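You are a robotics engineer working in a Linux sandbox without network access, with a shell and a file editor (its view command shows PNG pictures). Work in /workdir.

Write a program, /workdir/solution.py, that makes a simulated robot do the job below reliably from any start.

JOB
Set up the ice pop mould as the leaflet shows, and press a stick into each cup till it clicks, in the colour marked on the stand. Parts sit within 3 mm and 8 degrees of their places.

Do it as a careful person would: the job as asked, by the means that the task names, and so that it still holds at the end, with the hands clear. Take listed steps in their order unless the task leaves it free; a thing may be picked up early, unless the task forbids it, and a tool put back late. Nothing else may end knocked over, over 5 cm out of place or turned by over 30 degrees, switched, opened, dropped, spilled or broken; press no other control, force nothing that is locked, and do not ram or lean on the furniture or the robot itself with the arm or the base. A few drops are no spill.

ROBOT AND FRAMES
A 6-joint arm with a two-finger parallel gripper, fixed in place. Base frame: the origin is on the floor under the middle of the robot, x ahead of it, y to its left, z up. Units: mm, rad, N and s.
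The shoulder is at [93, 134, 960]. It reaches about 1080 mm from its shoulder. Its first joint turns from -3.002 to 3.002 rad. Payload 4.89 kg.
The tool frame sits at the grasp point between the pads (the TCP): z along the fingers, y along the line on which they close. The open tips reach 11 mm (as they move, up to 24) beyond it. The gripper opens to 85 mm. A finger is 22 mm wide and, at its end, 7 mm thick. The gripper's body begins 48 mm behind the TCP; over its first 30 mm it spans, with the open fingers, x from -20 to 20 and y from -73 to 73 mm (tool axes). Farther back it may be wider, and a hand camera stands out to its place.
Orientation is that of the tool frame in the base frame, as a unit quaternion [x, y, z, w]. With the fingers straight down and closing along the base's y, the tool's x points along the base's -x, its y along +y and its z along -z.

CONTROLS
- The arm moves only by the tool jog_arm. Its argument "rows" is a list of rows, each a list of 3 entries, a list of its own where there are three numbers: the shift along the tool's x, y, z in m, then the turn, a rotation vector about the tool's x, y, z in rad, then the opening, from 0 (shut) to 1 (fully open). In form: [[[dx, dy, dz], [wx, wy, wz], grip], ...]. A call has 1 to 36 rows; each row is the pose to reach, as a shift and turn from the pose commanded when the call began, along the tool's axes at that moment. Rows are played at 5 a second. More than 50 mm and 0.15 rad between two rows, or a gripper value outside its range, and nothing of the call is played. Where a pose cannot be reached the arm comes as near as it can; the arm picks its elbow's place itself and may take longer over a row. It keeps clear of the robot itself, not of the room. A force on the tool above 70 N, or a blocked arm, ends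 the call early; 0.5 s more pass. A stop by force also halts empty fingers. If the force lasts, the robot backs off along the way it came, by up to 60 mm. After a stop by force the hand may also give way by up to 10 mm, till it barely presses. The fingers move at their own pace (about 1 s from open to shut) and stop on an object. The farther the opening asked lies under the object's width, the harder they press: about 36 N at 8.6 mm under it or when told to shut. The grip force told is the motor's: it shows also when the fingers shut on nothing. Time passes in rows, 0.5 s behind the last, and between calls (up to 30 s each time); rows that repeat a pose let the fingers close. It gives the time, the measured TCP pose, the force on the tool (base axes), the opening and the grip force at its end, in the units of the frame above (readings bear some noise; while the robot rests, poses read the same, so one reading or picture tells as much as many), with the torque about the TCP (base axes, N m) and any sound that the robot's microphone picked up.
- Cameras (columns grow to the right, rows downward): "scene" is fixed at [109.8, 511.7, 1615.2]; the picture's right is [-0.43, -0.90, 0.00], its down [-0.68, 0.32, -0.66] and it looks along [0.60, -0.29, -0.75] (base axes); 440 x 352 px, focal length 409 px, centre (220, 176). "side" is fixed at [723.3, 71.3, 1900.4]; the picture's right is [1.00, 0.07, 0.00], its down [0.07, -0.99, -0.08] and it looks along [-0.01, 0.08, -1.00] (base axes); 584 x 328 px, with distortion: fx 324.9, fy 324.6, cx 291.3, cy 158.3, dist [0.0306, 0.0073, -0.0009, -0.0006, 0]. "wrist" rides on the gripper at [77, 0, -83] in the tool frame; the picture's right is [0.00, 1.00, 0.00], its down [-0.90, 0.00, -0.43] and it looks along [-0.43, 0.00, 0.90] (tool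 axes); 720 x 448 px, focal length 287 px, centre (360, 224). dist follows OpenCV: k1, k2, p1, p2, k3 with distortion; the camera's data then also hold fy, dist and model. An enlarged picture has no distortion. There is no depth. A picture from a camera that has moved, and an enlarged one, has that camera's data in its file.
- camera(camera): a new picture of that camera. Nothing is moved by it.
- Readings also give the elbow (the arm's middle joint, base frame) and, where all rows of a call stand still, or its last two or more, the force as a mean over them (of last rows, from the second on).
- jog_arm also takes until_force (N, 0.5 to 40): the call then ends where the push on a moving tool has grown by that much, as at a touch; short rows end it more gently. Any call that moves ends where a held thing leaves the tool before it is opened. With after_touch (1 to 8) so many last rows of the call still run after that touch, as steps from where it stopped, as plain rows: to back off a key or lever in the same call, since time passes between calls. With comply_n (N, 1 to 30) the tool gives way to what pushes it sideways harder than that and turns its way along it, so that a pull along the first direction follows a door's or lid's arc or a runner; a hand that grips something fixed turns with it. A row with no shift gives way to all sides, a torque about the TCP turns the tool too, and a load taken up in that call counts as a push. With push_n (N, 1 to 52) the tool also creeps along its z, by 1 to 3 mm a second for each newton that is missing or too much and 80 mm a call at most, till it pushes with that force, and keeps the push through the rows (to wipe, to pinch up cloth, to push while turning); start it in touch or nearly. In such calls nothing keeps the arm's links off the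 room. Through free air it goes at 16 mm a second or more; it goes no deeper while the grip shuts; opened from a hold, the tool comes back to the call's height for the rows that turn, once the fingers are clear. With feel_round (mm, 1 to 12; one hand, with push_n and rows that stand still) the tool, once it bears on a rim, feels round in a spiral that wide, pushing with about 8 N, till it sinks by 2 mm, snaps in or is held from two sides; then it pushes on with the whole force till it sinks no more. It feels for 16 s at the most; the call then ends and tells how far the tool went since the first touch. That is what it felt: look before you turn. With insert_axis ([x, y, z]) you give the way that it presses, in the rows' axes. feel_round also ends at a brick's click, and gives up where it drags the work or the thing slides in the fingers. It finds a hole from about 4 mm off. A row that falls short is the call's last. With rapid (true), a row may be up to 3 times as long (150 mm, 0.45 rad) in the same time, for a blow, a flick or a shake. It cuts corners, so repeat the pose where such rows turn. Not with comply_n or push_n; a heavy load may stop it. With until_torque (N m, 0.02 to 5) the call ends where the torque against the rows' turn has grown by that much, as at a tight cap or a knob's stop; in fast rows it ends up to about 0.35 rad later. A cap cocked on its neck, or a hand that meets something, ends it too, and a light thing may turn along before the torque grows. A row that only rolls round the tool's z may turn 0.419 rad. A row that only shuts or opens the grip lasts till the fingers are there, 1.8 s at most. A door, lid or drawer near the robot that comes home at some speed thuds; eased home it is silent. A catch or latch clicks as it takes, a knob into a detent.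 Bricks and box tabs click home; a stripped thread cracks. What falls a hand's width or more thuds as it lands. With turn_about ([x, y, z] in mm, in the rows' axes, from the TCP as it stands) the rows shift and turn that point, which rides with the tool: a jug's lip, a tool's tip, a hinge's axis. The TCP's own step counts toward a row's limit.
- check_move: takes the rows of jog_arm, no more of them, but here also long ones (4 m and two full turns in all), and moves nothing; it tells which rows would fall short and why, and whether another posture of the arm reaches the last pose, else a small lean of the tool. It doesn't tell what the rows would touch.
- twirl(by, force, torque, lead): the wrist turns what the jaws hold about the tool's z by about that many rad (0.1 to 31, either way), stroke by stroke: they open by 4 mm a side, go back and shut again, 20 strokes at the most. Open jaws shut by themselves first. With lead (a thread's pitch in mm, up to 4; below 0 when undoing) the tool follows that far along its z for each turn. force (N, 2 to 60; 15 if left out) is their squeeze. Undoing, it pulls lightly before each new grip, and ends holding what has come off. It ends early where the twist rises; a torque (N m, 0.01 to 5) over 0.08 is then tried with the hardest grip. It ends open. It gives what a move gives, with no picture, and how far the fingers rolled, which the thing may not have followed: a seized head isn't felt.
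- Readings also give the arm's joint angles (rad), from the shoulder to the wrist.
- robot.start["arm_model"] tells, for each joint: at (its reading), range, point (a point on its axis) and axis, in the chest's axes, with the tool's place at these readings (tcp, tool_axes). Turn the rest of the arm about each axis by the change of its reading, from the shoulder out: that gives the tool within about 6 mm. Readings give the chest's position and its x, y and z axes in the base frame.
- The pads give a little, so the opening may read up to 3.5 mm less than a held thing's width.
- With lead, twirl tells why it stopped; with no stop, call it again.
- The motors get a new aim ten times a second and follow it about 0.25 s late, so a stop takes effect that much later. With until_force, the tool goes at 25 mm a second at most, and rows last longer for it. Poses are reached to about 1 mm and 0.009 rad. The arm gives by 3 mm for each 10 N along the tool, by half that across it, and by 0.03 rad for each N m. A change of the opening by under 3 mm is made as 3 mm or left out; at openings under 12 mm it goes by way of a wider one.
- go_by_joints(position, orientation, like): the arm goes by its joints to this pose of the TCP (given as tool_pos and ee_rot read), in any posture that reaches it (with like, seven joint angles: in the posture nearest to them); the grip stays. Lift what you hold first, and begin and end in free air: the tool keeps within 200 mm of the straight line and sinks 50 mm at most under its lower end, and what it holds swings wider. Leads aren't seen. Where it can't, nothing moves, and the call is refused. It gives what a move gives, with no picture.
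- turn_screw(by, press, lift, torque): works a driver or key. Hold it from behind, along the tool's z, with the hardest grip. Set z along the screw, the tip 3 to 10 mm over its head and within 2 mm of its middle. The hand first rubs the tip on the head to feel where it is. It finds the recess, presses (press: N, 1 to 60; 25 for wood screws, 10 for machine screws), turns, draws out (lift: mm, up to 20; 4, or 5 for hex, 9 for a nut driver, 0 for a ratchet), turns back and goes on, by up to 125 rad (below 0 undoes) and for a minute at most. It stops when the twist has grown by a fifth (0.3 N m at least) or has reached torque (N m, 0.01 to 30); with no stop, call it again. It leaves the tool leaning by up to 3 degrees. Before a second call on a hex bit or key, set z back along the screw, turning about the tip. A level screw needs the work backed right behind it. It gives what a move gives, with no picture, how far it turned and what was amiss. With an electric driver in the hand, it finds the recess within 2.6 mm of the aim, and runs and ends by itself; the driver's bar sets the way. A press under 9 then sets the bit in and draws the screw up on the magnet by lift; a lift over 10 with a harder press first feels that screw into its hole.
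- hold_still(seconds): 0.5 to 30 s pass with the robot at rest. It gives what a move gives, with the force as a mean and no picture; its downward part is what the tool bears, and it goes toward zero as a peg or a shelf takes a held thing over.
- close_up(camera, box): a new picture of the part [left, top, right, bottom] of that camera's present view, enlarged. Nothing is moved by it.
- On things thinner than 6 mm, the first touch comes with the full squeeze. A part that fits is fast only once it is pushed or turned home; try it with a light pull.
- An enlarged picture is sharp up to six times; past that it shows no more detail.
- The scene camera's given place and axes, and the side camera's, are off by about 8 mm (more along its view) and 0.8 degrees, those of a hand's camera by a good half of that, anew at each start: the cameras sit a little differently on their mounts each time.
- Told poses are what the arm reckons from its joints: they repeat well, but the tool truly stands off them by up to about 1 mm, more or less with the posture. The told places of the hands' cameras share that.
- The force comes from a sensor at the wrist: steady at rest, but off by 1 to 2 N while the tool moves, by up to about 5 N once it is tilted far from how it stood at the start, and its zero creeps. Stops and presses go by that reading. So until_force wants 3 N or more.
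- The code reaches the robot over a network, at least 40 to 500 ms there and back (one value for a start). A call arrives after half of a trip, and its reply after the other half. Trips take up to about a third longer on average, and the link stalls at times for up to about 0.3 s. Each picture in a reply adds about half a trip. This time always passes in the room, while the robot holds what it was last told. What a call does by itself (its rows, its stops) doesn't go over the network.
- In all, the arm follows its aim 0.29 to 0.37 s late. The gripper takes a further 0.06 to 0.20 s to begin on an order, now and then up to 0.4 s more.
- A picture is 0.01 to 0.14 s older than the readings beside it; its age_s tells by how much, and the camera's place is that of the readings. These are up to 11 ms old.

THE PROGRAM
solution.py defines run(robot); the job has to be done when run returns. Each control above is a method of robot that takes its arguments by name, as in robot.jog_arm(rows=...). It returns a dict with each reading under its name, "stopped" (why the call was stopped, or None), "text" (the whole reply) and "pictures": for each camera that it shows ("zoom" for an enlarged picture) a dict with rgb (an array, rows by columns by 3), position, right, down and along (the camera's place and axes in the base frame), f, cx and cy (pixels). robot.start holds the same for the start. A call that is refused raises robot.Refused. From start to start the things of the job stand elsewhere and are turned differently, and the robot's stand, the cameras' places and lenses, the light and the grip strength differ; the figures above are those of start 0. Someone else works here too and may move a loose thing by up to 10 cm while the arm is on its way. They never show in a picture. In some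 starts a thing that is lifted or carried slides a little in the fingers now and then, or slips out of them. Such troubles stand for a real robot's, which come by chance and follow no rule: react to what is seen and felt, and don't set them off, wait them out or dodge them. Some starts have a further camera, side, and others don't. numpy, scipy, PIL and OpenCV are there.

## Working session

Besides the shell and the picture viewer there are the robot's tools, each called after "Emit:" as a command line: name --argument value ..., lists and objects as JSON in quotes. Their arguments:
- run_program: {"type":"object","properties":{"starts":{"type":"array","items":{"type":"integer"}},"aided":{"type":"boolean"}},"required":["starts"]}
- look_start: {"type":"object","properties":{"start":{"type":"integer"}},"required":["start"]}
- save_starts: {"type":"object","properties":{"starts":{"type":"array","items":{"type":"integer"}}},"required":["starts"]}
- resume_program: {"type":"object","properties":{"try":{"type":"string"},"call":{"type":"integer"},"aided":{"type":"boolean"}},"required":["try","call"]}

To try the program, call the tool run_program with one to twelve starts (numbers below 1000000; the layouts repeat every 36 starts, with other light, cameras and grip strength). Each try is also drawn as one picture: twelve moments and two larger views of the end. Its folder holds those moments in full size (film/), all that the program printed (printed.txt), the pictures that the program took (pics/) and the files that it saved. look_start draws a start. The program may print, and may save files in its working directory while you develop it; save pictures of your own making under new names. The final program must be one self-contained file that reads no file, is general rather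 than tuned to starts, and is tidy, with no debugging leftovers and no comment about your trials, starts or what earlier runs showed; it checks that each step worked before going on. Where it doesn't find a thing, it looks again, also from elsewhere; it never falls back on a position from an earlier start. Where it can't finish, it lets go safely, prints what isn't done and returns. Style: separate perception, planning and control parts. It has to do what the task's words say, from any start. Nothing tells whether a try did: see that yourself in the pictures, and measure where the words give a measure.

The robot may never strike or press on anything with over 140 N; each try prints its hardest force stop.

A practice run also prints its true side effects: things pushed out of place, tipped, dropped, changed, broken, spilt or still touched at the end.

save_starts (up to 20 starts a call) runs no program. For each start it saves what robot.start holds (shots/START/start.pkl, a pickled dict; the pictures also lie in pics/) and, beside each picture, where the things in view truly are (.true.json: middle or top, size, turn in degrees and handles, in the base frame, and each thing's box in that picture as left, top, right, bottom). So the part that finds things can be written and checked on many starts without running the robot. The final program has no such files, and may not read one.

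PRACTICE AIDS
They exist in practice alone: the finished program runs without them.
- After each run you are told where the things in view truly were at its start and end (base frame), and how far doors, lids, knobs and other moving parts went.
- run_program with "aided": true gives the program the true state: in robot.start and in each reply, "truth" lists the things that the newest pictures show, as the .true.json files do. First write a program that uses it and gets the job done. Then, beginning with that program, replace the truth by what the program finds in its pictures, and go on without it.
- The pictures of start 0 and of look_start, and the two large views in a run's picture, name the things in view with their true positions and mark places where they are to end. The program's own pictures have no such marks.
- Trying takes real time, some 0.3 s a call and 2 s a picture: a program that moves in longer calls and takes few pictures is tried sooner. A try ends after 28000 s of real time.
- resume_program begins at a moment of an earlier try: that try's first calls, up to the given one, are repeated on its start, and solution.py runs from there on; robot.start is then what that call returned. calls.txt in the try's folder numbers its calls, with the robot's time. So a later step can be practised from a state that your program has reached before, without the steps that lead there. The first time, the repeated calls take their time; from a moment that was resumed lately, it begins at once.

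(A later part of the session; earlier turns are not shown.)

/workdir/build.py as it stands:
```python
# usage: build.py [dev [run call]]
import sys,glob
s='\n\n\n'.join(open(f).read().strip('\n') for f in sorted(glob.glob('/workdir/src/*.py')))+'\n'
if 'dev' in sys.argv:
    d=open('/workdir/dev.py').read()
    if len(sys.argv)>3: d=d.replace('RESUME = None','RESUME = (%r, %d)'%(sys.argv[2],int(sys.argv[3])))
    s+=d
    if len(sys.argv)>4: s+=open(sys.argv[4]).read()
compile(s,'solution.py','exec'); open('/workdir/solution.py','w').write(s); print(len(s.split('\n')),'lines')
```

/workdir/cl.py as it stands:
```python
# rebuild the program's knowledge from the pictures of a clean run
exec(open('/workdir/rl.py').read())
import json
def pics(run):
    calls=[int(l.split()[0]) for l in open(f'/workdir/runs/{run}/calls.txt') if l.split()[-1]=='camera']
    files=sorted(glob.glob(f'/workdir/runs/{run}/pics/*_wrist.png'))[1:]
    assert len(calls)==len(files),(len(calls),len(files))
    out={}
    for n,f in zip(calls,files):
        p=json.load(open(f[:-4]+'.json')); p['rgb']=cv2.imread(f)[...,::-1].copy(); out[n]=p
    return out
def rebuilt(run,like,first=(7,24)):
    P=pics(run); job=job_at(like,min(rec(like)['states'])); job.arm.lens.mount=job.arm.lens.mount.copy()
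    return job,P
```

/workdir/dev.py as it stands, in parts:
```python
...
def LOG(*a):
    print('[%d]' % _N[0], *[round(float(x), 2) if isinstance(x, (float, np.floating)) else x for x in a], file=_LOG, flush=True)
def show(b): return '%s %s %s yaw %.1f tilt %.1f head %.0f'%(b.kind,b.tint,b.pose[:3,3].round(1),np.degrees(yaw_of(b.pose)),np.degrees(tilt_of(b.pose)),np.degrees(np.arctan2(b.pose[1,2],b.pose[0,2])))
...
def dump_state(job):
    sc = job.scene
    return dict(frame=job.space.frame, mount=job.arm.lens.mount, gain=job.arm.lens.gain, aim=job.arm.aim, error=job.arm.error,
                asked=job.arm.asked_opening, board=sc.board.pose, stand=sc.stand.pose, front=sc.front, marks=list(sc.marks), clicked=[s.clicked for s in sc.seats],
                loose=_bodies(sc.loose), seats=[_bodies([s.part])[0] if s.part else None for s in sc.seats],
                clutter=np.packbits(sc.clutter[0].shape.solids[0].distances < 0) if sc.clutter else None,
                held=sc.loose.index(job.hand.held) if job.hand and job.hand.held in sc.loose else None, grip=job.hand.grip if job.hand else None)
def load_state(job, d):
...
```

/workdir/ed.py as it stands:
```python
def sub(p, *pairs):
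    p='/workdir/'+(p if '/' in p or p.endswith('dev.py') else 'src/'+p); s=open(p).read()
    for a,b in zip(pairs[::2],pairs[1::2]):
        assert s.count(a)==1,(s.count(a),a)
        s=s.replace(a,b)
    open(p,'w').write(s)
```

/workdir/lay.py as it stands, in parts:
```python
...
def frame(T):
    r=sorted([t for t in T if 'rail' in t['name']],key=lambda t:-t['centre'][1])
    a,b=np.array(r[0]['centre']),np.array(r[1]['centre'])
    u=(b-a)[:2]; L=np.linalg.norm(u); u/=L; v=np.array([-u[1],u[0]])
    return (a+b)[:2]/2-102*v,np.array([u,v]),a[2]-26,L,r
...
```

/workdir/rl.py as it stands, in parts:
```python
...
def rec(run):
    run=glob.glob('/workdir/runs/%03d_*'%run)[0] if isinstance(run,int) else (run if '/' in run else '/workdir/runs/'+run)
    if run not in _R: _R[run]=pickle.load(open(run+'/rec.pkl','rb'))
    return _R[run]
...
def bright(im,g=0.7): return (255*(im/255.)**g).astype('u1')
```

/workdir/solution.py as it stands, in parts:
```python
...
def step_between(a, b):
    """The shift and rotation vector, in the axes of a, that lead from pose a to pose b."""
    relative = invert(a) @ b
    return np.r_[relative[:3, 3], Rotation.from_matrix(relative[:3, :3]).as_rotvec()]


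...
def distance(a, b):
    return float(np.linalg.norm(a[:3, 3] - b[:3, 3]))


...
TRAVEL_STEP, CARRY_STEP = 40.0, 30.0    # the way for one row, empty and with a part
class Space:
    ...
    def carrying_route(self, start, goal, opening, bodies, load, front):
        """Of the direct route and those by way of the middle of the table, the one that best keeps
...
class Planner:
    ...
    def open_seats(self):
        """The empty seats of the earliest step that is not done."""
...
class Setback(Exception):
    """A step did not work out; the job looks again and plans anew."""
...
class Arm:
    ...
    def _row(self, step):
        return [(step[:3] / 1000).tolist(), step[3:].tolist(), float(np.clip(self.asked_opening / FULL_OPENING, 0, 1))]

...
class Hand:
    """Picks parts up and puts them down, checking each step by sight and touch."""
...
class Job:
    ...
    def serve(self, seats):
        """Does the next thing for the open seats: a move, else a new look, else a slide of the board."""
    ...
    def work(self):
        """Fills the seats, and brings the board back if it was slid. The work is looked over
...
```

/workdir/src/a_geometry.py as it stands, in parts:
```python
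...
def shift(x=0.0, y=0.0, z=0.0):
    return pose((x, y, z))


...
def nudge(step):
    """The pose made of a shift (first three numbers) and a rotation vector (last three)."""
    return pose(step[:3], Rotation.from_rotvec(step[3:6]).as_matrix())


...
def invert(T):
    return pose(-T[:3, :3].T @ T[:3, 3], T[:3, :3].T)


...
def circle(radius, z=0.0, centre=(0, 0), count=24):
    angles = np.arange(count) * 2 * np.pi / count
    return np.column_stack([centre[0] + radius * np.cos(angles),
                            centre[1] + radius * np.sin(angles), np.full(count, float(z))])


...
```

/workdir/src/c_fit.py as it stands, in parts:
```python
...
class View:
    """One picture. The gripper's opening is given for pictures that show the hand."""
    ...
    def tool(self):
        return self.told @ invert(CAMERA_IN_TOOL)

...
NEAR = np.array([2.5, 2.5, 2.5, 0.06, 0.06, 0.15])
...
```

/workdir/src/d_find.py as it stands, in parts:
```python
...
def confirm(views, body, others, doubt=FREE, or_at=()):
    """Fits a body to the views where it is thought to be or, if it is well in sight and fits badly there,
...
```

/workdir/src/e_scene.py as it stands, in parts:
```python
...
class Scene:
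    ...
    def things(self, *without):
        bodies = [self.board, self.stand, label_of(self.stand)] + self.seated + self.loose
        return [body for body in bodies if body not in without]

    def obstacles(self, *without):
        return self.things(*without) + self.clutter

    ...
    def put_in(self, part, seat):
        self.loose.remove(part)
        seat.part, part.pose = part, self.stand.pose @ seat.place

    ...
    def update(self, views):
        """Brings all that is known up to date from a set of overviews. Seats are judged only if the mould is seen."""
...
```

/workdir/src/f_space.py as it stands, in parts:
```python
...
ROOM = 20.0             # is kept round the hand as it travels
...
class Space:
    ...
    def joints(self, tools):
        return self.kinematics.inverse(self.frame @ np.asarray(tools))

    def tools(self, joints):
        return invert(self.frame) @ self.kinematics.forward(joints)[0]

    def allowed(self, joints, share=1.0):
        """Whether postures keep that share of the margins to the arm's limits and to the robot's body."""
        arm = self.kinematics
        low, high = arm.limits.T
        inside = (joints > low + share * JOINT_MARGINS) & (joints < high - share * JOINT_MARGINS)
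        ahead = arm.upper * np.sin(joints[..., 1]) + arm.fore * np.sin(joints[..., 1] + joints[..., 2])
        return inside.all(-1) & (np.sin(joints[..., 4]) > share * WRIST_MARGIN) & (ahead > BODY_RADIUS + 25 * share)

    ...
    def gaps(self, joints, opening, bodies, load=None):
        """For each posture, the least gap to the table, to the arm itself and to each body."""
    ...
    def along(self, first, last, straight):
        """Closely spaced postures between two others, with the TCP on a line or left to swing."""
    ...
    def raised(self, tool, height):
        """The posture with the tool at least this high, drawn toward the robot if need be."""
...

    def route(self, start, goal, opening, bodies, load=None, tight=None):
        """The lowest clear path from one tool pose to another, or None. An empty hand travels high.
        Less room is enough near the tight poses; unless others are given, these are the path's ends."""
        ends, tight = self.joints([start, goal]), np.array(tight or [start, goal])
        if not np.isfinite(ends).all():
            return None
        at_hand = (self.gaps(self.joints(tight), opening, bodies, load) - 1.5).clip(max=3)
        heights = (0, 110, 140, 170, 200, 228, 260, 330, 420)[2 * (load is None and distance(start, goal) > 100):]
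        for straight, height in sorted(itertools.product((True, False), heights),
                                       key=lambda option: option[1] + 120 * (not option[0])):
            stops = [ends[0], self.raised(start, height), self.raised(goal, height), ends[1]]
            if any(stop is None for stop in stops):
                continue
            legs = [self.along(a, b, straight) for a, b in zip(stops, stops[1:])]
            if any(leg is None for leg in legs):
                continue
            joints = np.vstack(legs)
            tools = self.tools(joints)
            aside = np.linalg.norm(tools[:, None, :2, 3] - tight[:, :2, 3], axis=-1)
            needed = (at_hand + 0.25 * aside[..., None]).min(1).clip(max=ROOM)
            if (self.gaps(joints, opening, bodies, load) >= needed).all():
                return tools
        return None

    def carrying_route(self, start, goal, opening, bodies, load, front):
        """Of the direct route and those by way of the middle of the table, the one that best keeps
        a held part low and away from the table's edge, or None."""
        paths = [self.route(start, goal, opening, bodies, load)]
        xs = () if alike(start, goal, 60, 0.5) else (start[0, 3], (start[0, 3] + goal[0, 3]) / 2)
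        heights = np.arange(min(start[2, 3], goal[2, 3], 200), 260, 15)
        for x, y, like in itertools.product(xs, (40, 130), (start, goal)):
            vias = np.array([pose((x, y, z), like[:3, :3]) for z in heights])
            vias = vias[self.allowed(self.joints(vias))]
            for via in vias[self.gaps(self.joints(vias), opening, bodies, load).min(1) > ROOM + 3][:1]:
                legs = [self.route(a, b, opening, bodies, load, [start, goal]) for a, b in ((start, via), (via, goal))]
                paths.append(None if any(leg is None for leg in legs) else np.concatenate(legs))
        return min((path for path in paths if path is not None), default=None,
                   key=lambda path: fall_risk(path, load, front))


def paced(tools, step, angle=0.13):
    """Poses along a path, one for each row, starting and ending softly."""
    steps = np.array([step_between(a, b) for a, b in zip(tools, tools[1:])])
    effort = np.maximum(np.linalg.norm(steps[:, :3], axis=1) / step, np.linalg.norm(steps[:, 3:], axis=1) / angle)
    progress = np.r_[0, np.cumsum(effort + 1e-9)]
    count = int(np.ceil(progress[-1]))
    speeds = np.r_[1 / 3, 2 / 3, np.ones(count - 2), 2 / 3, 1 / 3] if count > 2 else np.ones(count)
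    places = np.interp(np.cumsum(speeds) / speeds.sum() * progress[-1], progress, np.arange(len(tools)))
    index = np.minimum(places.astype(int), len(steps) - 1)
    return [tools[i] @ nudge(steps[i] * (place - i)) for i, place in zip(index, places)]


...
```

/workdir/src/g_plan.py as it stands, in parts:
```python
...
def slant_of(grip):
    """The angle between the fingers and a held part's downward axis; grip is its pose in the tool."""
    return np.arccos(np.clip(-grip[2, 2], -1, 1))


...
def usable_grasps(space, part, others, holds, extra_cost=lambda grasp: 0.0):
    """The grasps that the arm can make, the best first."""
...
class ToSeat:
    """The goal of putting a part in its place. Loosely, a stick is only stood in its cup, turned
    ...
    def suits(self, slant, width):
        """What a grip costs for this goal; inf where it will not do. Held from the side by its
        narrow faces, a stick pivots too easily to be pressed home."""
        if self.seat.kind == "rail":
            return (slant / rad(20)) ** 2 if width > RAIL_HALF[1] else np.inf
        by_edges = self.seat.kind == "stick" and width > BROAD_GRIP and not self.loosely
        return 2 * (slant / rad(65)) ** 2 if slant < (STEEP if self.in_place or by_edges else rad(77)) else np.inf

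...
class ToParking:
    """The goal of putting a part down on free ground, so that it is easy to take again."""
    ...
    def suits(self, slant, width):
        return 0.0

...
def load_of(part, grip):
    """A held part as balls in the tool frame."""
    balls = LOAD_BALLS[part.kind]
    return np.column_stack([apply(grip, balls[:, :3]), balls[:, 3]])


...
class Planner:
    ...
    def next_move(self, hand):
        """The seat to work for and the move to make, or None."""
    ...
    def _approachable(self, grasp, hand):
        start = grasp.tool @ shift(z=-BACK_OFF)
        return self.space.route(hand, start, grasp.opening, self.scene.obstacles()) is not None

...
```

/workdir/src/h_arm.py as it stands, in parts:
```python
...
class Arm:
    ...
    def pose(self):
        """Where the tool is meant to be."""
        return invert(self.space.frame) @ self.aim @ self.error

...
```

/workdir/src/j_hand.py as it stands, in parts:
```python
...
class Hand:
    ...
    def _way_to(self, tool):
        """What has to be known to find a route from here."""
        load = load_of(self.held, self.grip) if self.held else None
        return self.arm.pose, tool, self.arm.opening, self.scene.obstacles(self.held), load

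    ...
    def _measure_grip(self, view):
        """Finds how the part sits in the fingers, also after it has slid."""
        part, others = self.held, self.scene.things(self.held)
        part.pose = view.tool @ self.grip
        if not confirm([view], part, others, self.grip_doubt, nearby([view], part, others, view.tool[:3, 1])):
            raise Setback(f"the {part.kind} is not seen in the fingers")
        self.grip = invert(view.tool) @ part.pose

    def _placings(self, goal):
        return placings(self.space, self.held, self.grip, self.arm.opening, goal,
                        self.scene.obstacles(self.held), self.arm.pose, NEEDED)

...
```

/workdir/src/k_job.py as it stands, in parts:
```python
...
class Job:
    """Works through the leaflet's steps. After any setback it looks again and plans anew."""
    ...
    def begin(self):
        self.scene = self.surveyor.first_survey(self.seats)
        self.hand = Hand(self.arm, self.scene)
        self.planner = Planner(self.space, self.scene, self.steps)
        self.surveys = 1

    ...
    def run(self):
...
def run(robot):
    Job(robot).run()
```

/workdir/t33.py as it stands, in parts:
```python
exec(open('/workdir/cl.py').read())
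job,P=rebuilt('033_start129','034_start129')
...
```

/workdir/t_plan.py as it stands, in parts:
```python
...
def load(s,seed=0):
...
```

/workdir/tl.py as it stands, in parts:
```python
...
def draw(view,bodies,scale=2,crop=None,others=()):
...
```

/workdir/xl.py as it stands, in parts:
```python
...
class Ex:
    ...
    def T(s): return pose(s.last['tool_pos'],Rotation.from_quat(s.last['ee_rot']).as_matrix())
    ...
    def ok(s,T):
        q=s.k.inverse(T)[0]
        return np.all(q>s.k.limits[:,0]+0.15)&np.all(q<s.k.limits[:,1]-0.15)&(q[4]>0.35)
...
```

```bash
cd /workdir; cat >> cl.py <<'EOF'
class Replay:
    """Stands in for the robot: moves are taken as done, pictures come from a clean run."""
    Refused=KeyError
    def __init__(s,run):
        s.start=pickle.load(open('/workdir/shots/%s/start.pkl'%run.split('start')[1],'rb')); s.P=pics(run); s.left=sorted(s.P); s.reply=dict(s.start)
        s.T=pose(s.start['tool_pos'],Rotation.from_quat(s.start['ee_rot']).as_matrix())
    def jog_arm(s,rows,**k):
        s.T=s.T@nudge(np.r_[np.array(rows[-1][0])*1000,rows[-1][1]])
        return dict(s.reply,tool_pos=s.T[:3,3],ee_rot=Rotation.from_matrix(s.T[:3,:3]).as_quat(),stopped=None)
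    def camera(s,camera):
        return dict(pictures=dict(wrist=s.P[s.left.pop(0)]))
def begun(run):
    f='/tmp/%s.pkl'%run; r=Replay(run); job=Job(r)
    if os.path.exists(f): load_state(job,pickle.load(open(f,'rb')))
    else:
        job.begin(); pickle.dump(dump_state(job),open(f,'wb')); print('next picture',r.left[0])
    return job,r.P
def save_fake(job,name,n):
    os.makedirs('/workdir/runs/'+name,exist_ok=True); pickle.dump(dict(start=job.robot.start,states={n:dump_state(job)}),open('/workdir/runs/%s/rec.pkl'%name,'wb'))
lean=lambda T: np.degrees(np.arccos(-T[2,2]))
EOF
cat > t36.py <<'EOF'
exec(open('/workdir/cl.py').read())
job,P=begun('038_start136'); sc=job.scene
V=lambda n,op=58: View(P[n],job.space.frame,job.arm.lens,op)
r=[b for b in sc.loose if b.kind=='rail']; sc.put_in(min(r,key=lambda b:b.pose[0,3]),job.seats[0])
views=[V(n) for n in P if 50<n<=72]; sc.update(views)
for b in sc.loose: print(show(b))
hand=views[-1].tool; t=time.time()
seat,m=job.planner.next_move(hand)
print(seat.name,show(m.part),type(m.goal).__name__,m.grasp.hold.point,m.grasp.hold.depth,'op',m.grasp.opening,'cost',m.grasp.cost,m.placing.cost,'lean',lean(m.grasp.tool),lean(m.placing.tool),m.placing.part[:3,3],'slant',np.degrees(slant_of(m.grip)),time.time()-t)
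print(job.space.joints([m.grasp.tool,m.placing.tool]), job.space.kinematics.limits.T, job.space.shoulder)
save_fake(job,'fake136',72)
ims=[bright(draw(V(n),[m.part],1)) for n in (44,49,75,80)]
cv2.imwrite('v/a.png',np.vstack([np.hstack(ims[:2]),np.hstack(ims[2:])]))
EOF
OMP_NUM_THREADS=1 python3 t36.py
```

```text
next picture 28
stick red [240.  -15.9  76.4] yaw 148 tilt 3.1 head 95
stick red [356.4  48.4  19.9] yaw -92 tilt 106.7 head 83
stick yellow [176.1  24.5  77.3] yaw 178 tilt 0.6 head -110
stick yellow [ 156.2 -102.    20.3] yaw -176 tilt 95.2 head 116
stick green [320.9 -90.8  19.9] yaw 168 tilt 107.1 head -8
stick green [376.6 -36.7  19.6] yaw -57 tilt 108.8 head 98
cup white [ 11.8 142.7  13.2] yaw 28 tilt 85.7 head 113
cup white [-62.8 193.    0.3] yaw 4 tilt 0.2 head 131
cup white [-392.2   43.6    0.3] yaw 90 tilt 0.3 head -64
cup white [-401.1  -18.6    0.6] yaw -117 tilt 0.1 head -84
cup white [-336.1  -54.7    9.5] yaw 78 tilt 0.1 head -23
cup white [-347.  -113.9    1.2] yaw -69 tilt 0.1 head 65
rail blue [141.5 152.3  25.3] yaw -97 tilt 34.8 head -5
front rail rail blue [141.5 152.3  25.3] yaw -97 tilt 34.8 head -5 ToParking (np.int64(-25), 0, 0) 8.0 op 52 cost 3.7285899959936804 1.8804360463583243 lean 40.340093251145895 29.97598052624533 [-225.01  101.6    25.96] slant 30.000000000000018 8.44786548614502
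[[-0.21  1.24  0.66  1.87  0.87  2.44]
 [ 0.17  0.77  1.46  1.91  1.15  0.88]] [[-2.97 -1.66  0.03 -1.15 -2.97 -3.05]
 [ 2.97  1.95  2.86  4.76  2.97  3.05]] [-417.06 -546.61  220.93]
```

View /workdir/v/a.png

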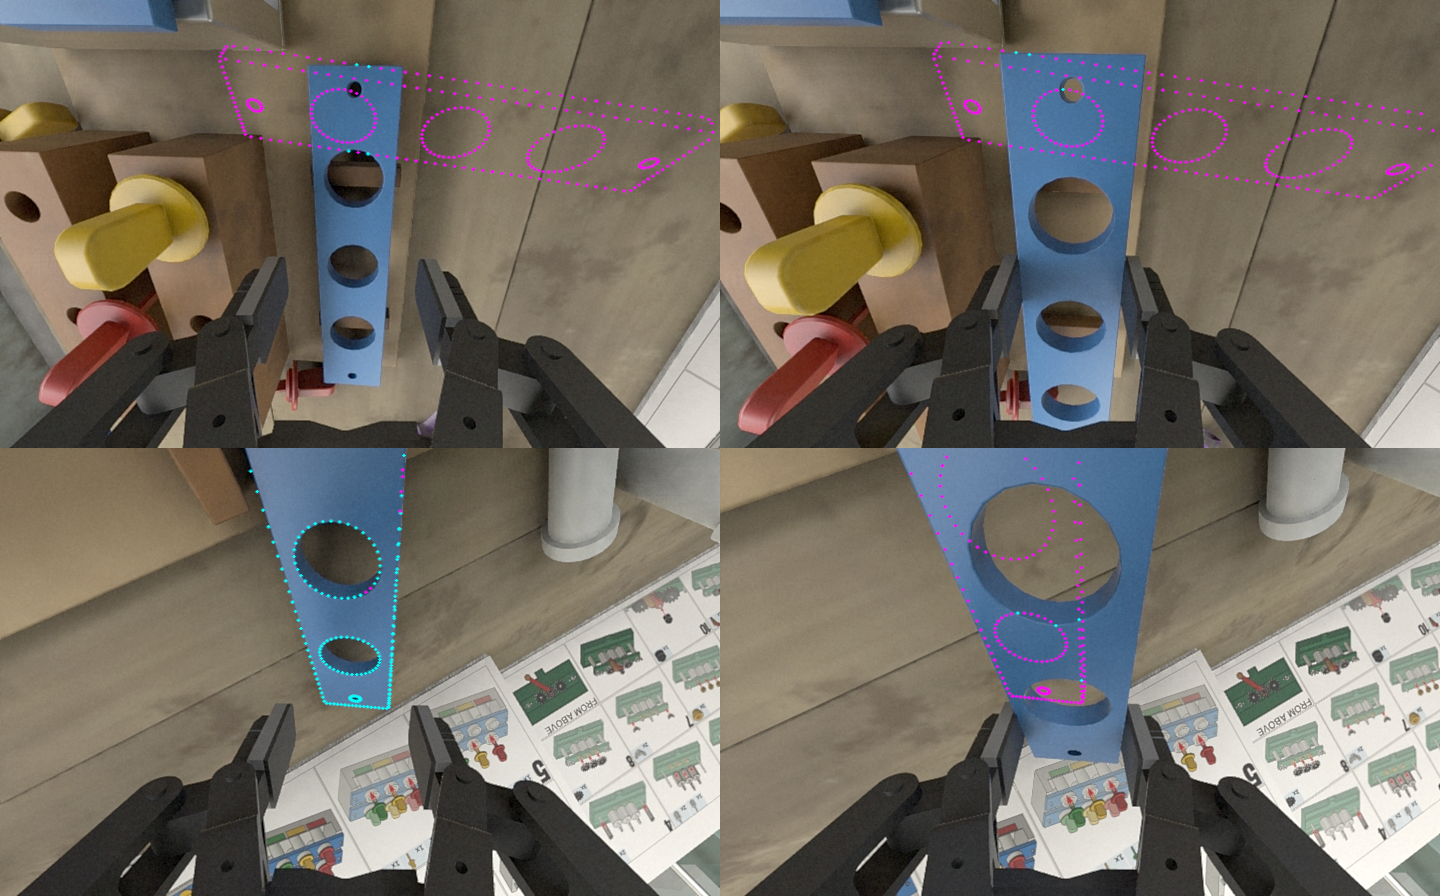

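```bash
cd /workdir; cat > t37.py <<'EOF'
exec(open('/workdir/cl.py').read())
r=Replay('038_start136'); job=Job(r); P=r.P; load_state(job,pickle.load(open('runs/fake136/rec.pkl','rb'))['states'][72]); sc=job.scene; sp=job.space
V=lambda n,op=58: View(P[n],job.space.frame,job.arm.lens,op)
part=[b for b in sc.loose if b.kind=='rail'][0]
v75,v80=V(75),V(80,44)
print(confirm([v75],part,sc.things(part),NEAR),show(part))
print('tool75',v75.tool[:3,3],lean(v75.tool),sp.joints(v75.tool)); print('tool80',v80.tool[:3,3],lean(v80.tool),sp.joints(v80.tool))
h=job.hand; h.held=part; h.grip=invert(shift(z=-40)@v80.tool)@part.pose; print('grip',h.grip[:3,3],np.degrees(slant_of(h.grip)))
h._measure_grip(v80); print('grip',h.grip[:3,3],np.degrees(slant_of(h.grip)),show(part))
job.arm.aim=sp.frame@v80.tool; job.arm.error=np.eye(4); job.arm.reply=dict(job.arm.reply,opening=44.)
for goal in (ToSeat(job.seats[1],sc.stand),ToParking(sp,sc,part)):
    pl=h._placings(goal); print(type(goal).__name__,goal.suits(slant_of(h.grip),44),len(pl))
    for p in pl[:8]:
        way=h._way_to(shift(z=goal.lift)@p.tool)
        print('  ',p.part[:3,3],p.cost,sp.joints(way[1]),sp.route(*way) is not None)
print('gaps at start',sp.gaps(sp.joints(v80.tool),44,sc.obstacles(part),load_of(part,h.grip)),[b.kind for b in sc.obstacles(part)])
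for H in (0,110,140,170,200,228,260,330,420):
    j=sp.raised(v80.tool,H); print(H,j,None if j is None else (sp.tools(j)[0][:3,3],sp.gaps(j[None],44,sc.obstacles(part),load_of(part,h.grip)).min()))
EOF
OMP_NUM_THREADS=1 python3 t37.py
```

```text
True rail blue [141.4 152.4  26.1] yaw -97 tilt 35.0 head -5
tool75 [173.01 194.83  78.94] 37.02881403392435 [[-0.19  1.32  0.41  1.76  0.93 -0.64]]
tool80 [158.08 220.75  77.91] 37.46622102814694 [[-0.16  1.37  0.3   1.72  0.92 -0.63]]
grip [ 68.37  -1.65 -20.41] 30.863398209679296
grip [ 71.57  -4.84 -15.92] 27.09295431596202 rail blue [141.5 151.5  59.8] yaw -97 tilt 33.2 head -11
ToSeat 1.8350704339170132 2
   [ -0.31 -32.26  88.38] 3.1294337182914855 [[-0.17  0.54  1.58  1.81  1.21 -2.54]] False
   [ -0.31 -32.26  88.38] 5.2366637833516485 [[-0.03  0.63  1.62  2.5   1.97  0.74]] False
ToParking 0.0 6
   [-225.01  101.6    25.96] 2.0205085259402855 [[ 0.23  0.62  1.66  2.13  1.12 -2.12]] False
   [-225.01  101.6    25.96] 2.211435014609161 [[0.36 0.72 1.53 2.33 2.04 1.17]] False
   [-225.01  101.6    30.96] 3.7750274605013514 [[ 0.23  0.61  1.66  2.12  1.12 -2.12]] False
   [-225.01  101.6    30.96] 3.965797705886697 [[0.36 0.72 1.53 2.33 2.04 1.17]] False
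   [224.99 101.25  26.15] 4.484035558100422 [[-0.09  1.36  0.32  1.96  1.95  0.68]] False
   [224.99 101.25  31.15] 5.8768674743532845 [[-0.09  1.35  0.32  1.95  1.95  0.68]] False
gaps at start [[39.26 40.    3.41  0.58 40.   11.96 40.   40.   26.79 40.   40.   40.   40.   40.   40.   40.   40.   40.   25.92]] ['board', 'stand', 'label', 'rail', 'stick', 'stick', 'stick', 'stick', 'stick', 'stick', 'cup', 'cup', 'cup', 'cup', 'cup', 'cup', 'clutter']
0 [-0.16  1.37  0.3   1.72  0.92 -0.63] (array([158.08, 220.75,  77.91]), np.float64(0.5805065355978343))
110 [-0.16  1.35  0.25  1.66  0.92 -0.63] (array([158.08, 220.75, 110.  ]), np.float64(-0.038744578749519754))
140 [-0.16  1.35  0.18  1.59  0.92 -0.63] (array([158.08, 220.75, 140.  ]), np.float64(23.77401747535682))
170 [-0.16  1.23  0.36  1.64  0.92 -0.63] (array([149.08, 208.75, 170.  ]), np.float64(33.17219892704758))
200 [-0.16  1.23  0.28  1.56  0.92 -0.63] (array([149.08, 208.75, 200.  ]), np.float64(23.65307761386252))
228 [-0.17  1.13  0.4   1.58  0.92 -0.64] (array([140.09, 196.74, 228.  ]), np.float64(20.53680480537537))
260 [-0.17  1.15  0.28  1.48  0.92 -0.64] (array([140.09, 196.74, 260.  ]), np.float64(21.12929833327466))
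330 [-0.18  1.02  0.36  1.42  0.92 -0.65] (array([122.1 , 172.74, 330.  ]), np.float64(20.581065020283177))
420 [-0.19  0.88  0.38  1.29  0.92 -0.68] (array([ 95.11, 136.73, 420.  ]), np.float64(40.0))
```

```bash
cd /workdir; cat > t38.py <<'EOF'
exec(open('/workdir/cl.py').read())
r=Replay('038_start136'); job=Job(r); P=r.P; load_state(job,pickle.load(open('runs/fake136/rec.pkl','rb'))['states'][72]); sc=job.scene; sp=job.space
V=lambda n,op=58: View(P[n],job.space.frame,job.arm.lens,op)
views=[V(n) for n in P if 86<n<=106]; sc.update(views)
part=[b for b in sc.loose if b.kind=='rail'][0]; print(show(part),len(views))
save_fake(job,'fake136b',106)
hand=views[-1].tool
for H in (rail_holds,last_rail_holds):
    g=usable_grasps(sp,part,sc.obstacles(part),H); print(H.__name__,len(g))
    for x in g[:12]: print('   ',x.hold.point,x.hold.depth,x.opening,'%.1f'%x.cost,'lean %.0f'%lean(x.tool),job.planner._approachable(x,hand))
t=time.time(); c=job.planner.next_move(hand); print(c and (type(c[1].goal).__name__,c[1].grasp.hold.point,c[1].cost),time.time()-t)
EOF
OMP_NUM_THREADS=1 python3 t38.py; sed -n 174,217p src/b_shapes.py; grep -n -A4 "^def circle" src/*.py
```

```text
rail blue [141.1 151.6  24.6] yaw -97 tilt 31.6 head -4 10
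rail_holds 34
    (np.int64(-25), 0, 0) 8.0 52 3.3 lean 38 True
    (np.int64(-25), 0, 0) 3.5 52 3.3 lean 38 True
    (np.int64(-25), 0, 0) 8.0 58 3.4 lean 32 True
    (np.int64(-25), 0, 0) 3.5 58 3.4 lean 32 True
    (np.int64(-25), 0, 0) 8.0 58 3.5 lean 29 True
    (np.int64(-25), 0, 0) 8.0 58 3.6 lean 35 True
    (np.int64(-25), 0, 0) 3.5 58 3.6 lean 35 True
    (np.int64(-25), 0, 0) 3.5 58 3.7 lean 29 True
    (np.int64(-25), 0, 0) 8.0 52 3.8 lean 32 True
    (np.int64(-25), 0, 0) 3.5 52 4.0 lean 32 True
    (np.int64(-25), 0, 0) 8.0 52 4.1 lean 35 True
    (np.int64(-25), 0, 0) 8.0 52 4.1 lean 29 True
last_rail_holds 384
    (28, np.float64(-22.0), 0) 9.0 24 2.7 lean 52 True
    (np.int64(-12), 0, 0) 8.0 58 2.7 lean 35 True
    (np.int64(-12), 0, 0) 3.5 58 2.7 lean 35 True
    (np.int64(-12), 0, 0) 8.0 58 2.7 lean 32 True
    (np.int64(-12), 0, 0) 3.5 58 2.7 lean 32 True
    (-28, np.float64(-22.0), 0) 9.0 24 2.8 lean 50 True
    (-56, np.float64(-22.0), 0) 9.0 24 2.9 lean 50 True
    (np.int64(-12), 0, 0) 8.0 52 2.9 lean 35 True
    (np.int64(-12), 0, 0) 3.5 52 3.0 lean 35 True
    (np.int64(-12), 0, 0) 8.0 52 3.1 lean 32 True
    (28, np.float64(-22.0), 0) 9.0 16 3.1 lean 52 True
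    (56, np.float64(-22.0), 0) 9.0 24 3.2 lean 52 True
('ToParking', (np.int64(-80), 0, 0), np.float64(9.48877456278232)) 9.387920141220093
def beads(a, b, radius):
    """Balls (rows of x, y, z and radius) that fill a rod."""
    count = int(np.linalg.norm(np.subtract(b, a)) / (0.9 * radius)) + 2
    return np.column_stack([line(a, b, count), np.full(count, radius)])


LOAD_BALLS = dict(
    rail=np.vstack([beads((-104, y, 0), (104, y, 0), 8.0)[::2] for y in (-16, 0, 16)]),
    cup=np.vstack([beads((0, 0, 13), (0, 0, 45), 16.0), beads((0, 0, 60), (0, 0, 70), 21.0)]),
    stick=np.vstack([beads((0, 0, -57), (0, 0, -6), 5.0), beads((0, 0, 4), (0, 0, 28), 12.0),
                     np.column_stack([circle(15.5, 2, count=14), np.full(14, 5.0)])]))

FULL_OPENING = 85.0
CAMERA_IN_TOOL = pose((77.0, 0.0, -82.2), axes_from((-0.4302, 0, 0.9027), Y))


def finger_tip(opening):
    """How far the tips reach beyond the TCP at an opening; the linkage swings them forward."""
    return np.sqrt(57.5 ** 2 - (opening / 2 - 5.6) ** 2) - 33.0


@functools.lru_cache(maxsize=None)
def hand_balls(opening):
    """The gripper and its camera as balls in the tool frame: the finger pads, and all the rest."""
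    face, tip = opening / 2, finger_tip(opening)
    inner = np.array([face + 7.6, tip - 44.0])
    outer = inner + (18.0, -6.5)
    swing = 0.8 * (1 - opening / FULL_OPENING) - 0.117
    crank = np.array([30.6 + 31.7 * np.cos(swing), -83.5 + 31.7 * np.sin(swing)])
    pads = [beads((x, face + 3.7, tip - 3.7), (x, face + 3.7, tip - 35), 3.7)[::2] for x in (-7.3, 0, 7.3)]
    pads += [beads((-9.5, face + y, tip - 1.5), (9.5, face + y, tip - 1.5), 1.5)[::5] for y in (1.5, 5.5)]
    links = [((face + 8, tip - 11), (face + 9.5, tip - 33), 5.0, (-3, 3)),
             (inner + (4, 6), outer, 6.0, (-8, 0, 8)),
             (inner, (13.2, -77.5), 7.5, (-13, 0, 13)),
             (outer, crank, 6.0, (-8, 0, 8)),
             (crank, (30.6, -83.5), 9.0, (-4, 4))]
    rest = [beads((x, *a), (x, *b), radius) for a, b, radius, xs in links for x in xs]
    pads, rest = (np.vstack([np.vstack(group) * (1, side, 1, 1) for side in (1, -1)]) for group in (pads, rest))
    body = [beads((0, 0, -100), (0, 0, -150), 42.0), beads((0, -18, -88), (0, 18, -88), 29.0),
            beads((84, -5, -96), (84, 5, -96), 21.0), beads((40, 0, -122), (80, 0, -105), 12.0)]
    body += [beads((-42, y, -108), (-42, y, -82), 17.0) for y in (-8, 8)]
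    return pads, np.vstack([rest] + body)


src/a_geometry.py:105:def circle(radius, z=0.0, centre=(0, 0), count=24):
src/a_geometry.py-106-    angles = np.arange(count) * 2 * np.pi / count
src/a_geometry.py-107-    return np.column_stack([centre[0] + radius * np.cos(angles),
src/a_geometry.py-108-                            centre[1] + radius * np.sin(angles), np.full(count, float(z))])
src/a_geometry.py-109-
```

```bash
cd /workdir; cat > /tmp/e.py <<'EOF'
from ed import sub
sub('src/f_space.py', '''    def route(self, start, goal, opening, bodies, load=None, tight=None):
        """The lowest clear path from one tool pose to another, or None. An empty hand travels high.
        Less room is enough near the tight poses; unless others are given, these are the path's ends."""
        ends, tight = self.joints([start, goal]), np.array(tight or [start, goal])
''', '''    def sidestep(self, tool, opening, bodies, load):
        """A pose a little aside, from which there is clearly more room on the way up, or None."""
        tools = np.array([pose(offset) @ tool for offset in [np.zeros(3), *circle(15, count=12)]])
        joints = self.joints([shift(z=z) @ each for each in tools for z in (0, 20, 40)])
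        room = np.zeros(len(joints))
        usable = self.allowed(joints, 0.5)
        room[usable] = self.gaps(joints[usable], opening, bodies, load).min(1)
        room = room.reshape(len(tools), -1).min(1)
        return tools[np.argmax(room)] if room[0] < min(room.max() - 2, ROOM / 2) else None

    def route(self, start, goal, opening, bodies, load=None, tight=None):
        """A clear path from one tool pose to another, or None. Less room is enough near the tight poses;
        unless others are given, these are the path's ends. From a tight place, a held part may go aside first."""
        tight = tight or [start, goal]
        path = self._arch(start, goal, opening, bodies, load, tight)
        if path is None and load is not None and (aside := self.sidestep(start, opening, bodies, load)) is not None:
            legs = [self._arch(a, b, opening, bodies, load, tight + [aside]) for a, b in ((start, aside), (aside, goal))]
            path = joined(legs)
        return path

    def _arch(self, start, goal, opening, bodies, load, tight):
        """The lowest clear path that goes up, across and down, or None. An empty hand travels high."""
        ends, tight = self.joints([start, goal]), np.array(tight)
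''',
'''                legs = [self.route(a, b, opening, bodies, load, [start, goal]) for a, b in ((start, via), (via, goal))]
                paths.append(None if any(leg is None for leg in legs) else np.concatenate(legs))
''','''                paths.append(joined([self.route(a, b, opening, bodies, load, [start, goal])
                                     for a, b in ((start, via), (via, goal))]))
''',
'''def paced(tools, step, angle=0.13):''','''def joined(legs):
    return None if any(leg is None for leg in legs) else np.concatenate(legs)


def paced(tools, step, angle=0.13):''',
'''            legs = [self.along(a, b, straight) for a, b in zip(stops, stops[1:])]
            if any(leg is None for leg in legs):
                continue
            joints = np.vstack(legs)
''','''            joints = joined([self.along(a, b, straight) for a, b in zip(stops, stops[1:])])
            if joints is None:
                continue
''',
'''            legs = [self._arch(a, b, opening, bodies, load, tight + [aside]) for a, b in ((start, aside), (aside, goal))]
            path = joined(legs)
''','''            path = joined([self._arch(a, b, opening, bodies, load, tight + [aside])
                           for a, b in ((start, aside), (aside, goal))])
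''')
EOF
PYTHONPATH=/workdir python3 /tmp/e.py; OMP_NUM_THREADS=1 python3 t37.py | head -18; OMP_NUM_THREADS=1 python3 t38.py | tail -1
```

```text
True rail blue [141.4 152.4  26.1] yaw -97 tilt 35.0 head -5
tool75 [173.01 194.83  78.94] 37.02881403392435 [[-0.19  1.32  0.41  1.76  0.93 -0.64]]
tool80 [158.08 220.75  77.91] 37.46622102814694 [[-0.16  1.37  0.3   1.72  0.92 -0.63]]
grip [ 68.37  -1.65 -20.41] 30.863398209679296
grip [ 71.57  -4.84 -15.92] 27.09295431596202 rail blue [141.5 151.5  59.8] yaw -97 tilt 33.2 head -11
ToSeat 1.8350704339170132 2
   [ -0.31 -32.26  88.38] 3.1294337182914855 [[-0.17  0.54  1.58  1.81  1.21 -2.54]] False
   [ -0.31 -32.26  88.38] 5.2366637833516485 [[-0.03  0.63  1.62  2.5   1.97  0.74]] False
ToParking 0.0 6
   [-225.01  101.6    25.96] 2.0205085259402855 [[ 0.23  0.62  1.66  2.13  1.12 -2.12]] False
   [-225.01  101.6    25.96] 2.211435014609161 [[0.36 0.72 1.53 2.33 2.04 1.17]] False
   [-225.01  101.6    30.96] 3.7750274605013514 [[ 0.23  0.61  1.66  2.12  1.12 -2.12]] False
   [-225.01  101.6    30.96] 3.965797705886697 [[0.36 0.72 1.53 2.33 2.04 1.17]] False
   [224.99 101.25  26.15] 4.484035558100422 [[-0.09  1.36  0.32  1.96  1.95  0.68]] False
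   [224.99 101.25  31.15] 5.8768674743532845 [[-0.09  1.35  0.32  1.95  1.95  0.68]] False
gaps at start [[39.26 40.    3.41  0.58 40.   11.96 40.   40.   26.79 40.   40.   40.   40.   40.   40.   40.   40.   40.   25.92]] ['board', 'stand', 'label', 'rail', 'stick', 'stick', 'stick', 'stick', 'stick', 'stick', 'cup', 'cup', 'cup', 'cup', 'cup', 'cup', 'clutter']
0 [-0.16  1.37  0.3   1.72  0.92 -0.63] (array([158.08, 220.75,  77.91]), np.float64(0.5805065355978343))
110 [-0.16  1.35  0.25  1.66  0.92 -0.63] (array([158.08, 220.75, 110.  ]), np.float64(-0.038744578749519754))
('ToParking', (np.int64(-25), 0, 0), np.float64(5.97207259180547)) 11.230088233947754
```

```bash
cd /workdir; cat >> t37.py <<'EOF'
obs=sc.obstacles(part); L=load_of(part,h.grip)
print('aside',sp.sidestep(v80.tool,44,obs,L))
for off in [np.zeros(3),*circle(15,count=12)]:
    j=sp.joints([shift(z=z)@pose(off)@v80.tool for z in (0,10,20,30,40,60)]); ok=sp.allowed(j,0.5)
    g=np.full((6,2+len(obs)),np.nan); 
    if ok.any(): g[ok]=sp.gaps(j[ok],44,obs,L)
    print(off,g.min(1),g.argmin(1))
EOF
OMP_NUM_THREADS=1 python3 t37.py | tail -18
```

```text
228 [-0.17  1.13  0.4   1.58  0.92 -0.64] (array([140.09, 196.74, 228.  ]), np.float64(20.53680480537537))
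260 [-0.17  1.15  0.28  1.48  0.92 -0.64] (array([140.09, 196.74, 260.  ]), np.float64(21.12929833327466))
330 [-0.18  1.02  0.36  1.42  0.92 -0.65] (array([122.1 , 172.74, 330.  ]), np.float64(20.581065020283177))
420 [-0.19  0.88  0.38  1.29  0.92 -0.68] (array([ 95.11, 136.73, 420.  ]), np.float64(40.0))
aside None
[0. 0. 0.] [ 0.58  0.58 -0.83 -0.7   5.44 22.17] [3 3 5 5 5 5]
[15.  0.  0.] [nan nan nan nan nan nan] [0 0 0 0 0 0]
[12.99  7.5   0.  ] [nan nan nan nan nan nan] [0 0 0 0 0 0]
[ 7.5  12.99  0.  ] [nan nan nan nan nan nan] [0 0 0 0 0 0]
[ 0. 15.  0.] [nan nan nan nan nan nan] [0 0 0 0 0 0]
[-7.5  12.99  0.  ] [-2.05 -2.05 -1.89  4.83 11.27   nan] [3 3 3 3 5 0]
[-12.99   7.5    0.  ] [-7.63 -7.63 -6.58  1.31  3.66 17.32] [3 3 3 3 5 5]
[-15.   0.   0.] [-14.42 -14.42  -6.63  -4.81  -2.23  14.92] [3 3 3 5 5 5]
[-12.99  -7.5    0.  ] [-12.43 -12.43  -9.37  -6.63  -0.62  15.65] [3 3 5 5 5 5]
[ -7.5  -12.99   0.  ] [-6.95 -6.95 -8.95 -6.63  3.37 17.79] [3 3 5 5 5 5]
[ -0. -15.   0.] [-0.8  -0.8  -1.45 -1.31  5.12 15.94] [2 2 5 5 5 8]
[  7.5  -12.99   0.  ] [-8.3  -8.3  -8.31 -1.86  4.75 10.53] [2 2 2 2 8 8]
[12.99 -7.5   0.  ] [-6.65 -6.65 -6.65 -1.72  4.56   nan] [2 2 2 2 8 0]
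```

```bash
cd /workdir; cat > /tmp/e.py <<'EOF'
from ed import sub
sub('src/f_space.py', '''        unless others are given, these are the path's ends. From a tight place, a held part may go aside first."""
''', '''        unless others are given, these are the path's ends. To get out of a tight place, a held part
        may go aside first or, failing that, pass things with no room to spare."""
''',
'''        if path is None and load is not None and (aside := self.sidestep(start, opening, bodies, load)) is not None:
            path = joined([self._arch(a, b, opening, bodies, load, tight + [aside])
                           for a, b in ((start, aside), (aside, goal))])
        return path
''','''        if path is not None or load is None:
            return path
        if (aside := self.sidestep(start, opening, bodies, load)) is not None:
            path = joined([self._arch(a, b, opening, bodies, load, tight + [aside])
                           for a, b in ((start, aside), (aside, goal))])
        return self._arch(start, goal, opening, bodies, load - (0, 0, 0, 5), tight) if path is None else path
''')
EOF
PYTHONPATH=/workdir python3 /tmp/e.py; OMP_NUM_THREADS=1 python3 t37.py | head -15; OMP_NUM_THREADS=1 python3 t38.py | tail -1
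```

```text
True rail blue [141.4 152.4  26.1] yaw -97 tilt 35.0 head -5
tool75 [173.01 194.83  78.94] 37.02881403392435 [[-0.19  1.32  0.41  1.76  0.93 -0.64]]
tool80 [158.08 220.75  77.91] 37.46622102814694 [[-0.16  1.37  0.3   1.72  0.92 -0.63]]
grip [ 68.37  -1.65 -20.41] 30.863398209679296
grip [ 71.57  -4.84 -15.92] 27.09295431596202 rail blue [141.5 151.5  59.8] yaw -97 tilt 33.2 head -11
ToSeat 1.8350704339170132 2
   [ -0.31 -32.26  88.38] 3.1294337182914855 [[-0.17  0.54  1.58  1.81  1.21 -2.54]] False
   [ -0.31 -32.26  88.38] 5.2366637833516485 [[-0.03  0.63  1.62  2.5   1.97  0.74]] False
ToParking 0.0 6
   [-225.01  101.6    25.96] 2.0205085259402855 [[ 0.23  0.62  1.66  2.13  1.12 -2.12]] True
   [-225.01  101.6    25.96] 2.211435014609161 [[0.36 0.72 1.53 2.33 2.04 1.17]] True
   [-225.01  101.6    30.96] 3.7750274605013514 [[ 0.23  0.61  1.66  2.12  1.12 -2.12]] True
   [-225.01  101.6    30.96] 3.965797705886697 [[0.36 0.72 1.53 2.33 2.04 1.17]] True
   [224.99 101.25  26.15] 4.484035558100422 [[-0.09  1.36  0.32  1.96  1.95  0.68]] True
   [224.99 101.25  31.15] 5.8768674743532845 [[-0.09  1.35  0.32  1.95  1.95  0.68]] True
('ToParking', (np.int64(-25), 0, 0), np.float64(5.97207259180547)) 13.44798994064331
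```

```bash
cd /workdir; cat > x_drop.py <<'EOF'

KINDS, PER_SEAT, CHANCE, SEED, LAST_KIND = ('rail',), 1, 1.0, 0, 'rail'
MAXCALLS, MAXSETBACKS = 1500, 30
def experiment(job, rec):
    rng = np.random.default_rng(SEED + int(job.robot.start['pictures']['wrist']['rgb'].sum()) % 100000)
    job.begin(); done = {}; current = [None]; old_go = Hand._go; old_adv = Job.advance
    def adv(self, seat, move):
        current[0] = seat; old_adv(self, seat, move)
    def go(self, tool):
        arm, seat = self.arm, current[0]
        if not (self.held and self.held.kind in KINDS and done.get(seat, 0) < PER_SEAT and distance(arm.pose, tool) > 100):
            return old_go(self, tool)
        done[seat] = done.get(seat, 0) + 1
        if rng.random() > CHANCE: return old_go(self, tool)
        path = self.space.carrying_route(*self._way_to(tool), self.scene.front)
        arm.error = np.eye(4); tools = paced([arm.pose] + list(path[1:]), CARRY_STEP)[:33]
        k = int(rng.integers(1, len(tools))); tools = tools[:k + 2]
        aims = [self.space.frame @ t for t in tools]; rows = [arm._row(step_between(arm.aim, a)) for a in aims]
        for row in rows[k - 1:]: row[2] = float(min((arm.opening + 14) / 85, 1))
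        arm.asked_opening = rows[-1][2] * 85; arm.reply = arm.robot.jog_arm(rows=rows); arm.aim = aims[-1]
        LOG('DROP', seat.name, 'row', k, (tools[k] @ self.grip)[:3, 3])
        raise Setback('DROPPED')
    Hand._go = go; Job.advance = adv
    if LAST_KIND == 'stick': job.work()
    else:
        while (seats := job.planner.open_seats()) and seats[0].kind in ('rail', LAST_KIND): job.serve(seats)
    print('LEFT', [s.name for s in job.seats if not s.part and s.kind in KINDS])
EOF
python3 build.py dev; cat x_drop.py >> solution.py; python3 -c "compile(open('solution.py').read(),'s','exec')"
```

```text
2612 lines
```

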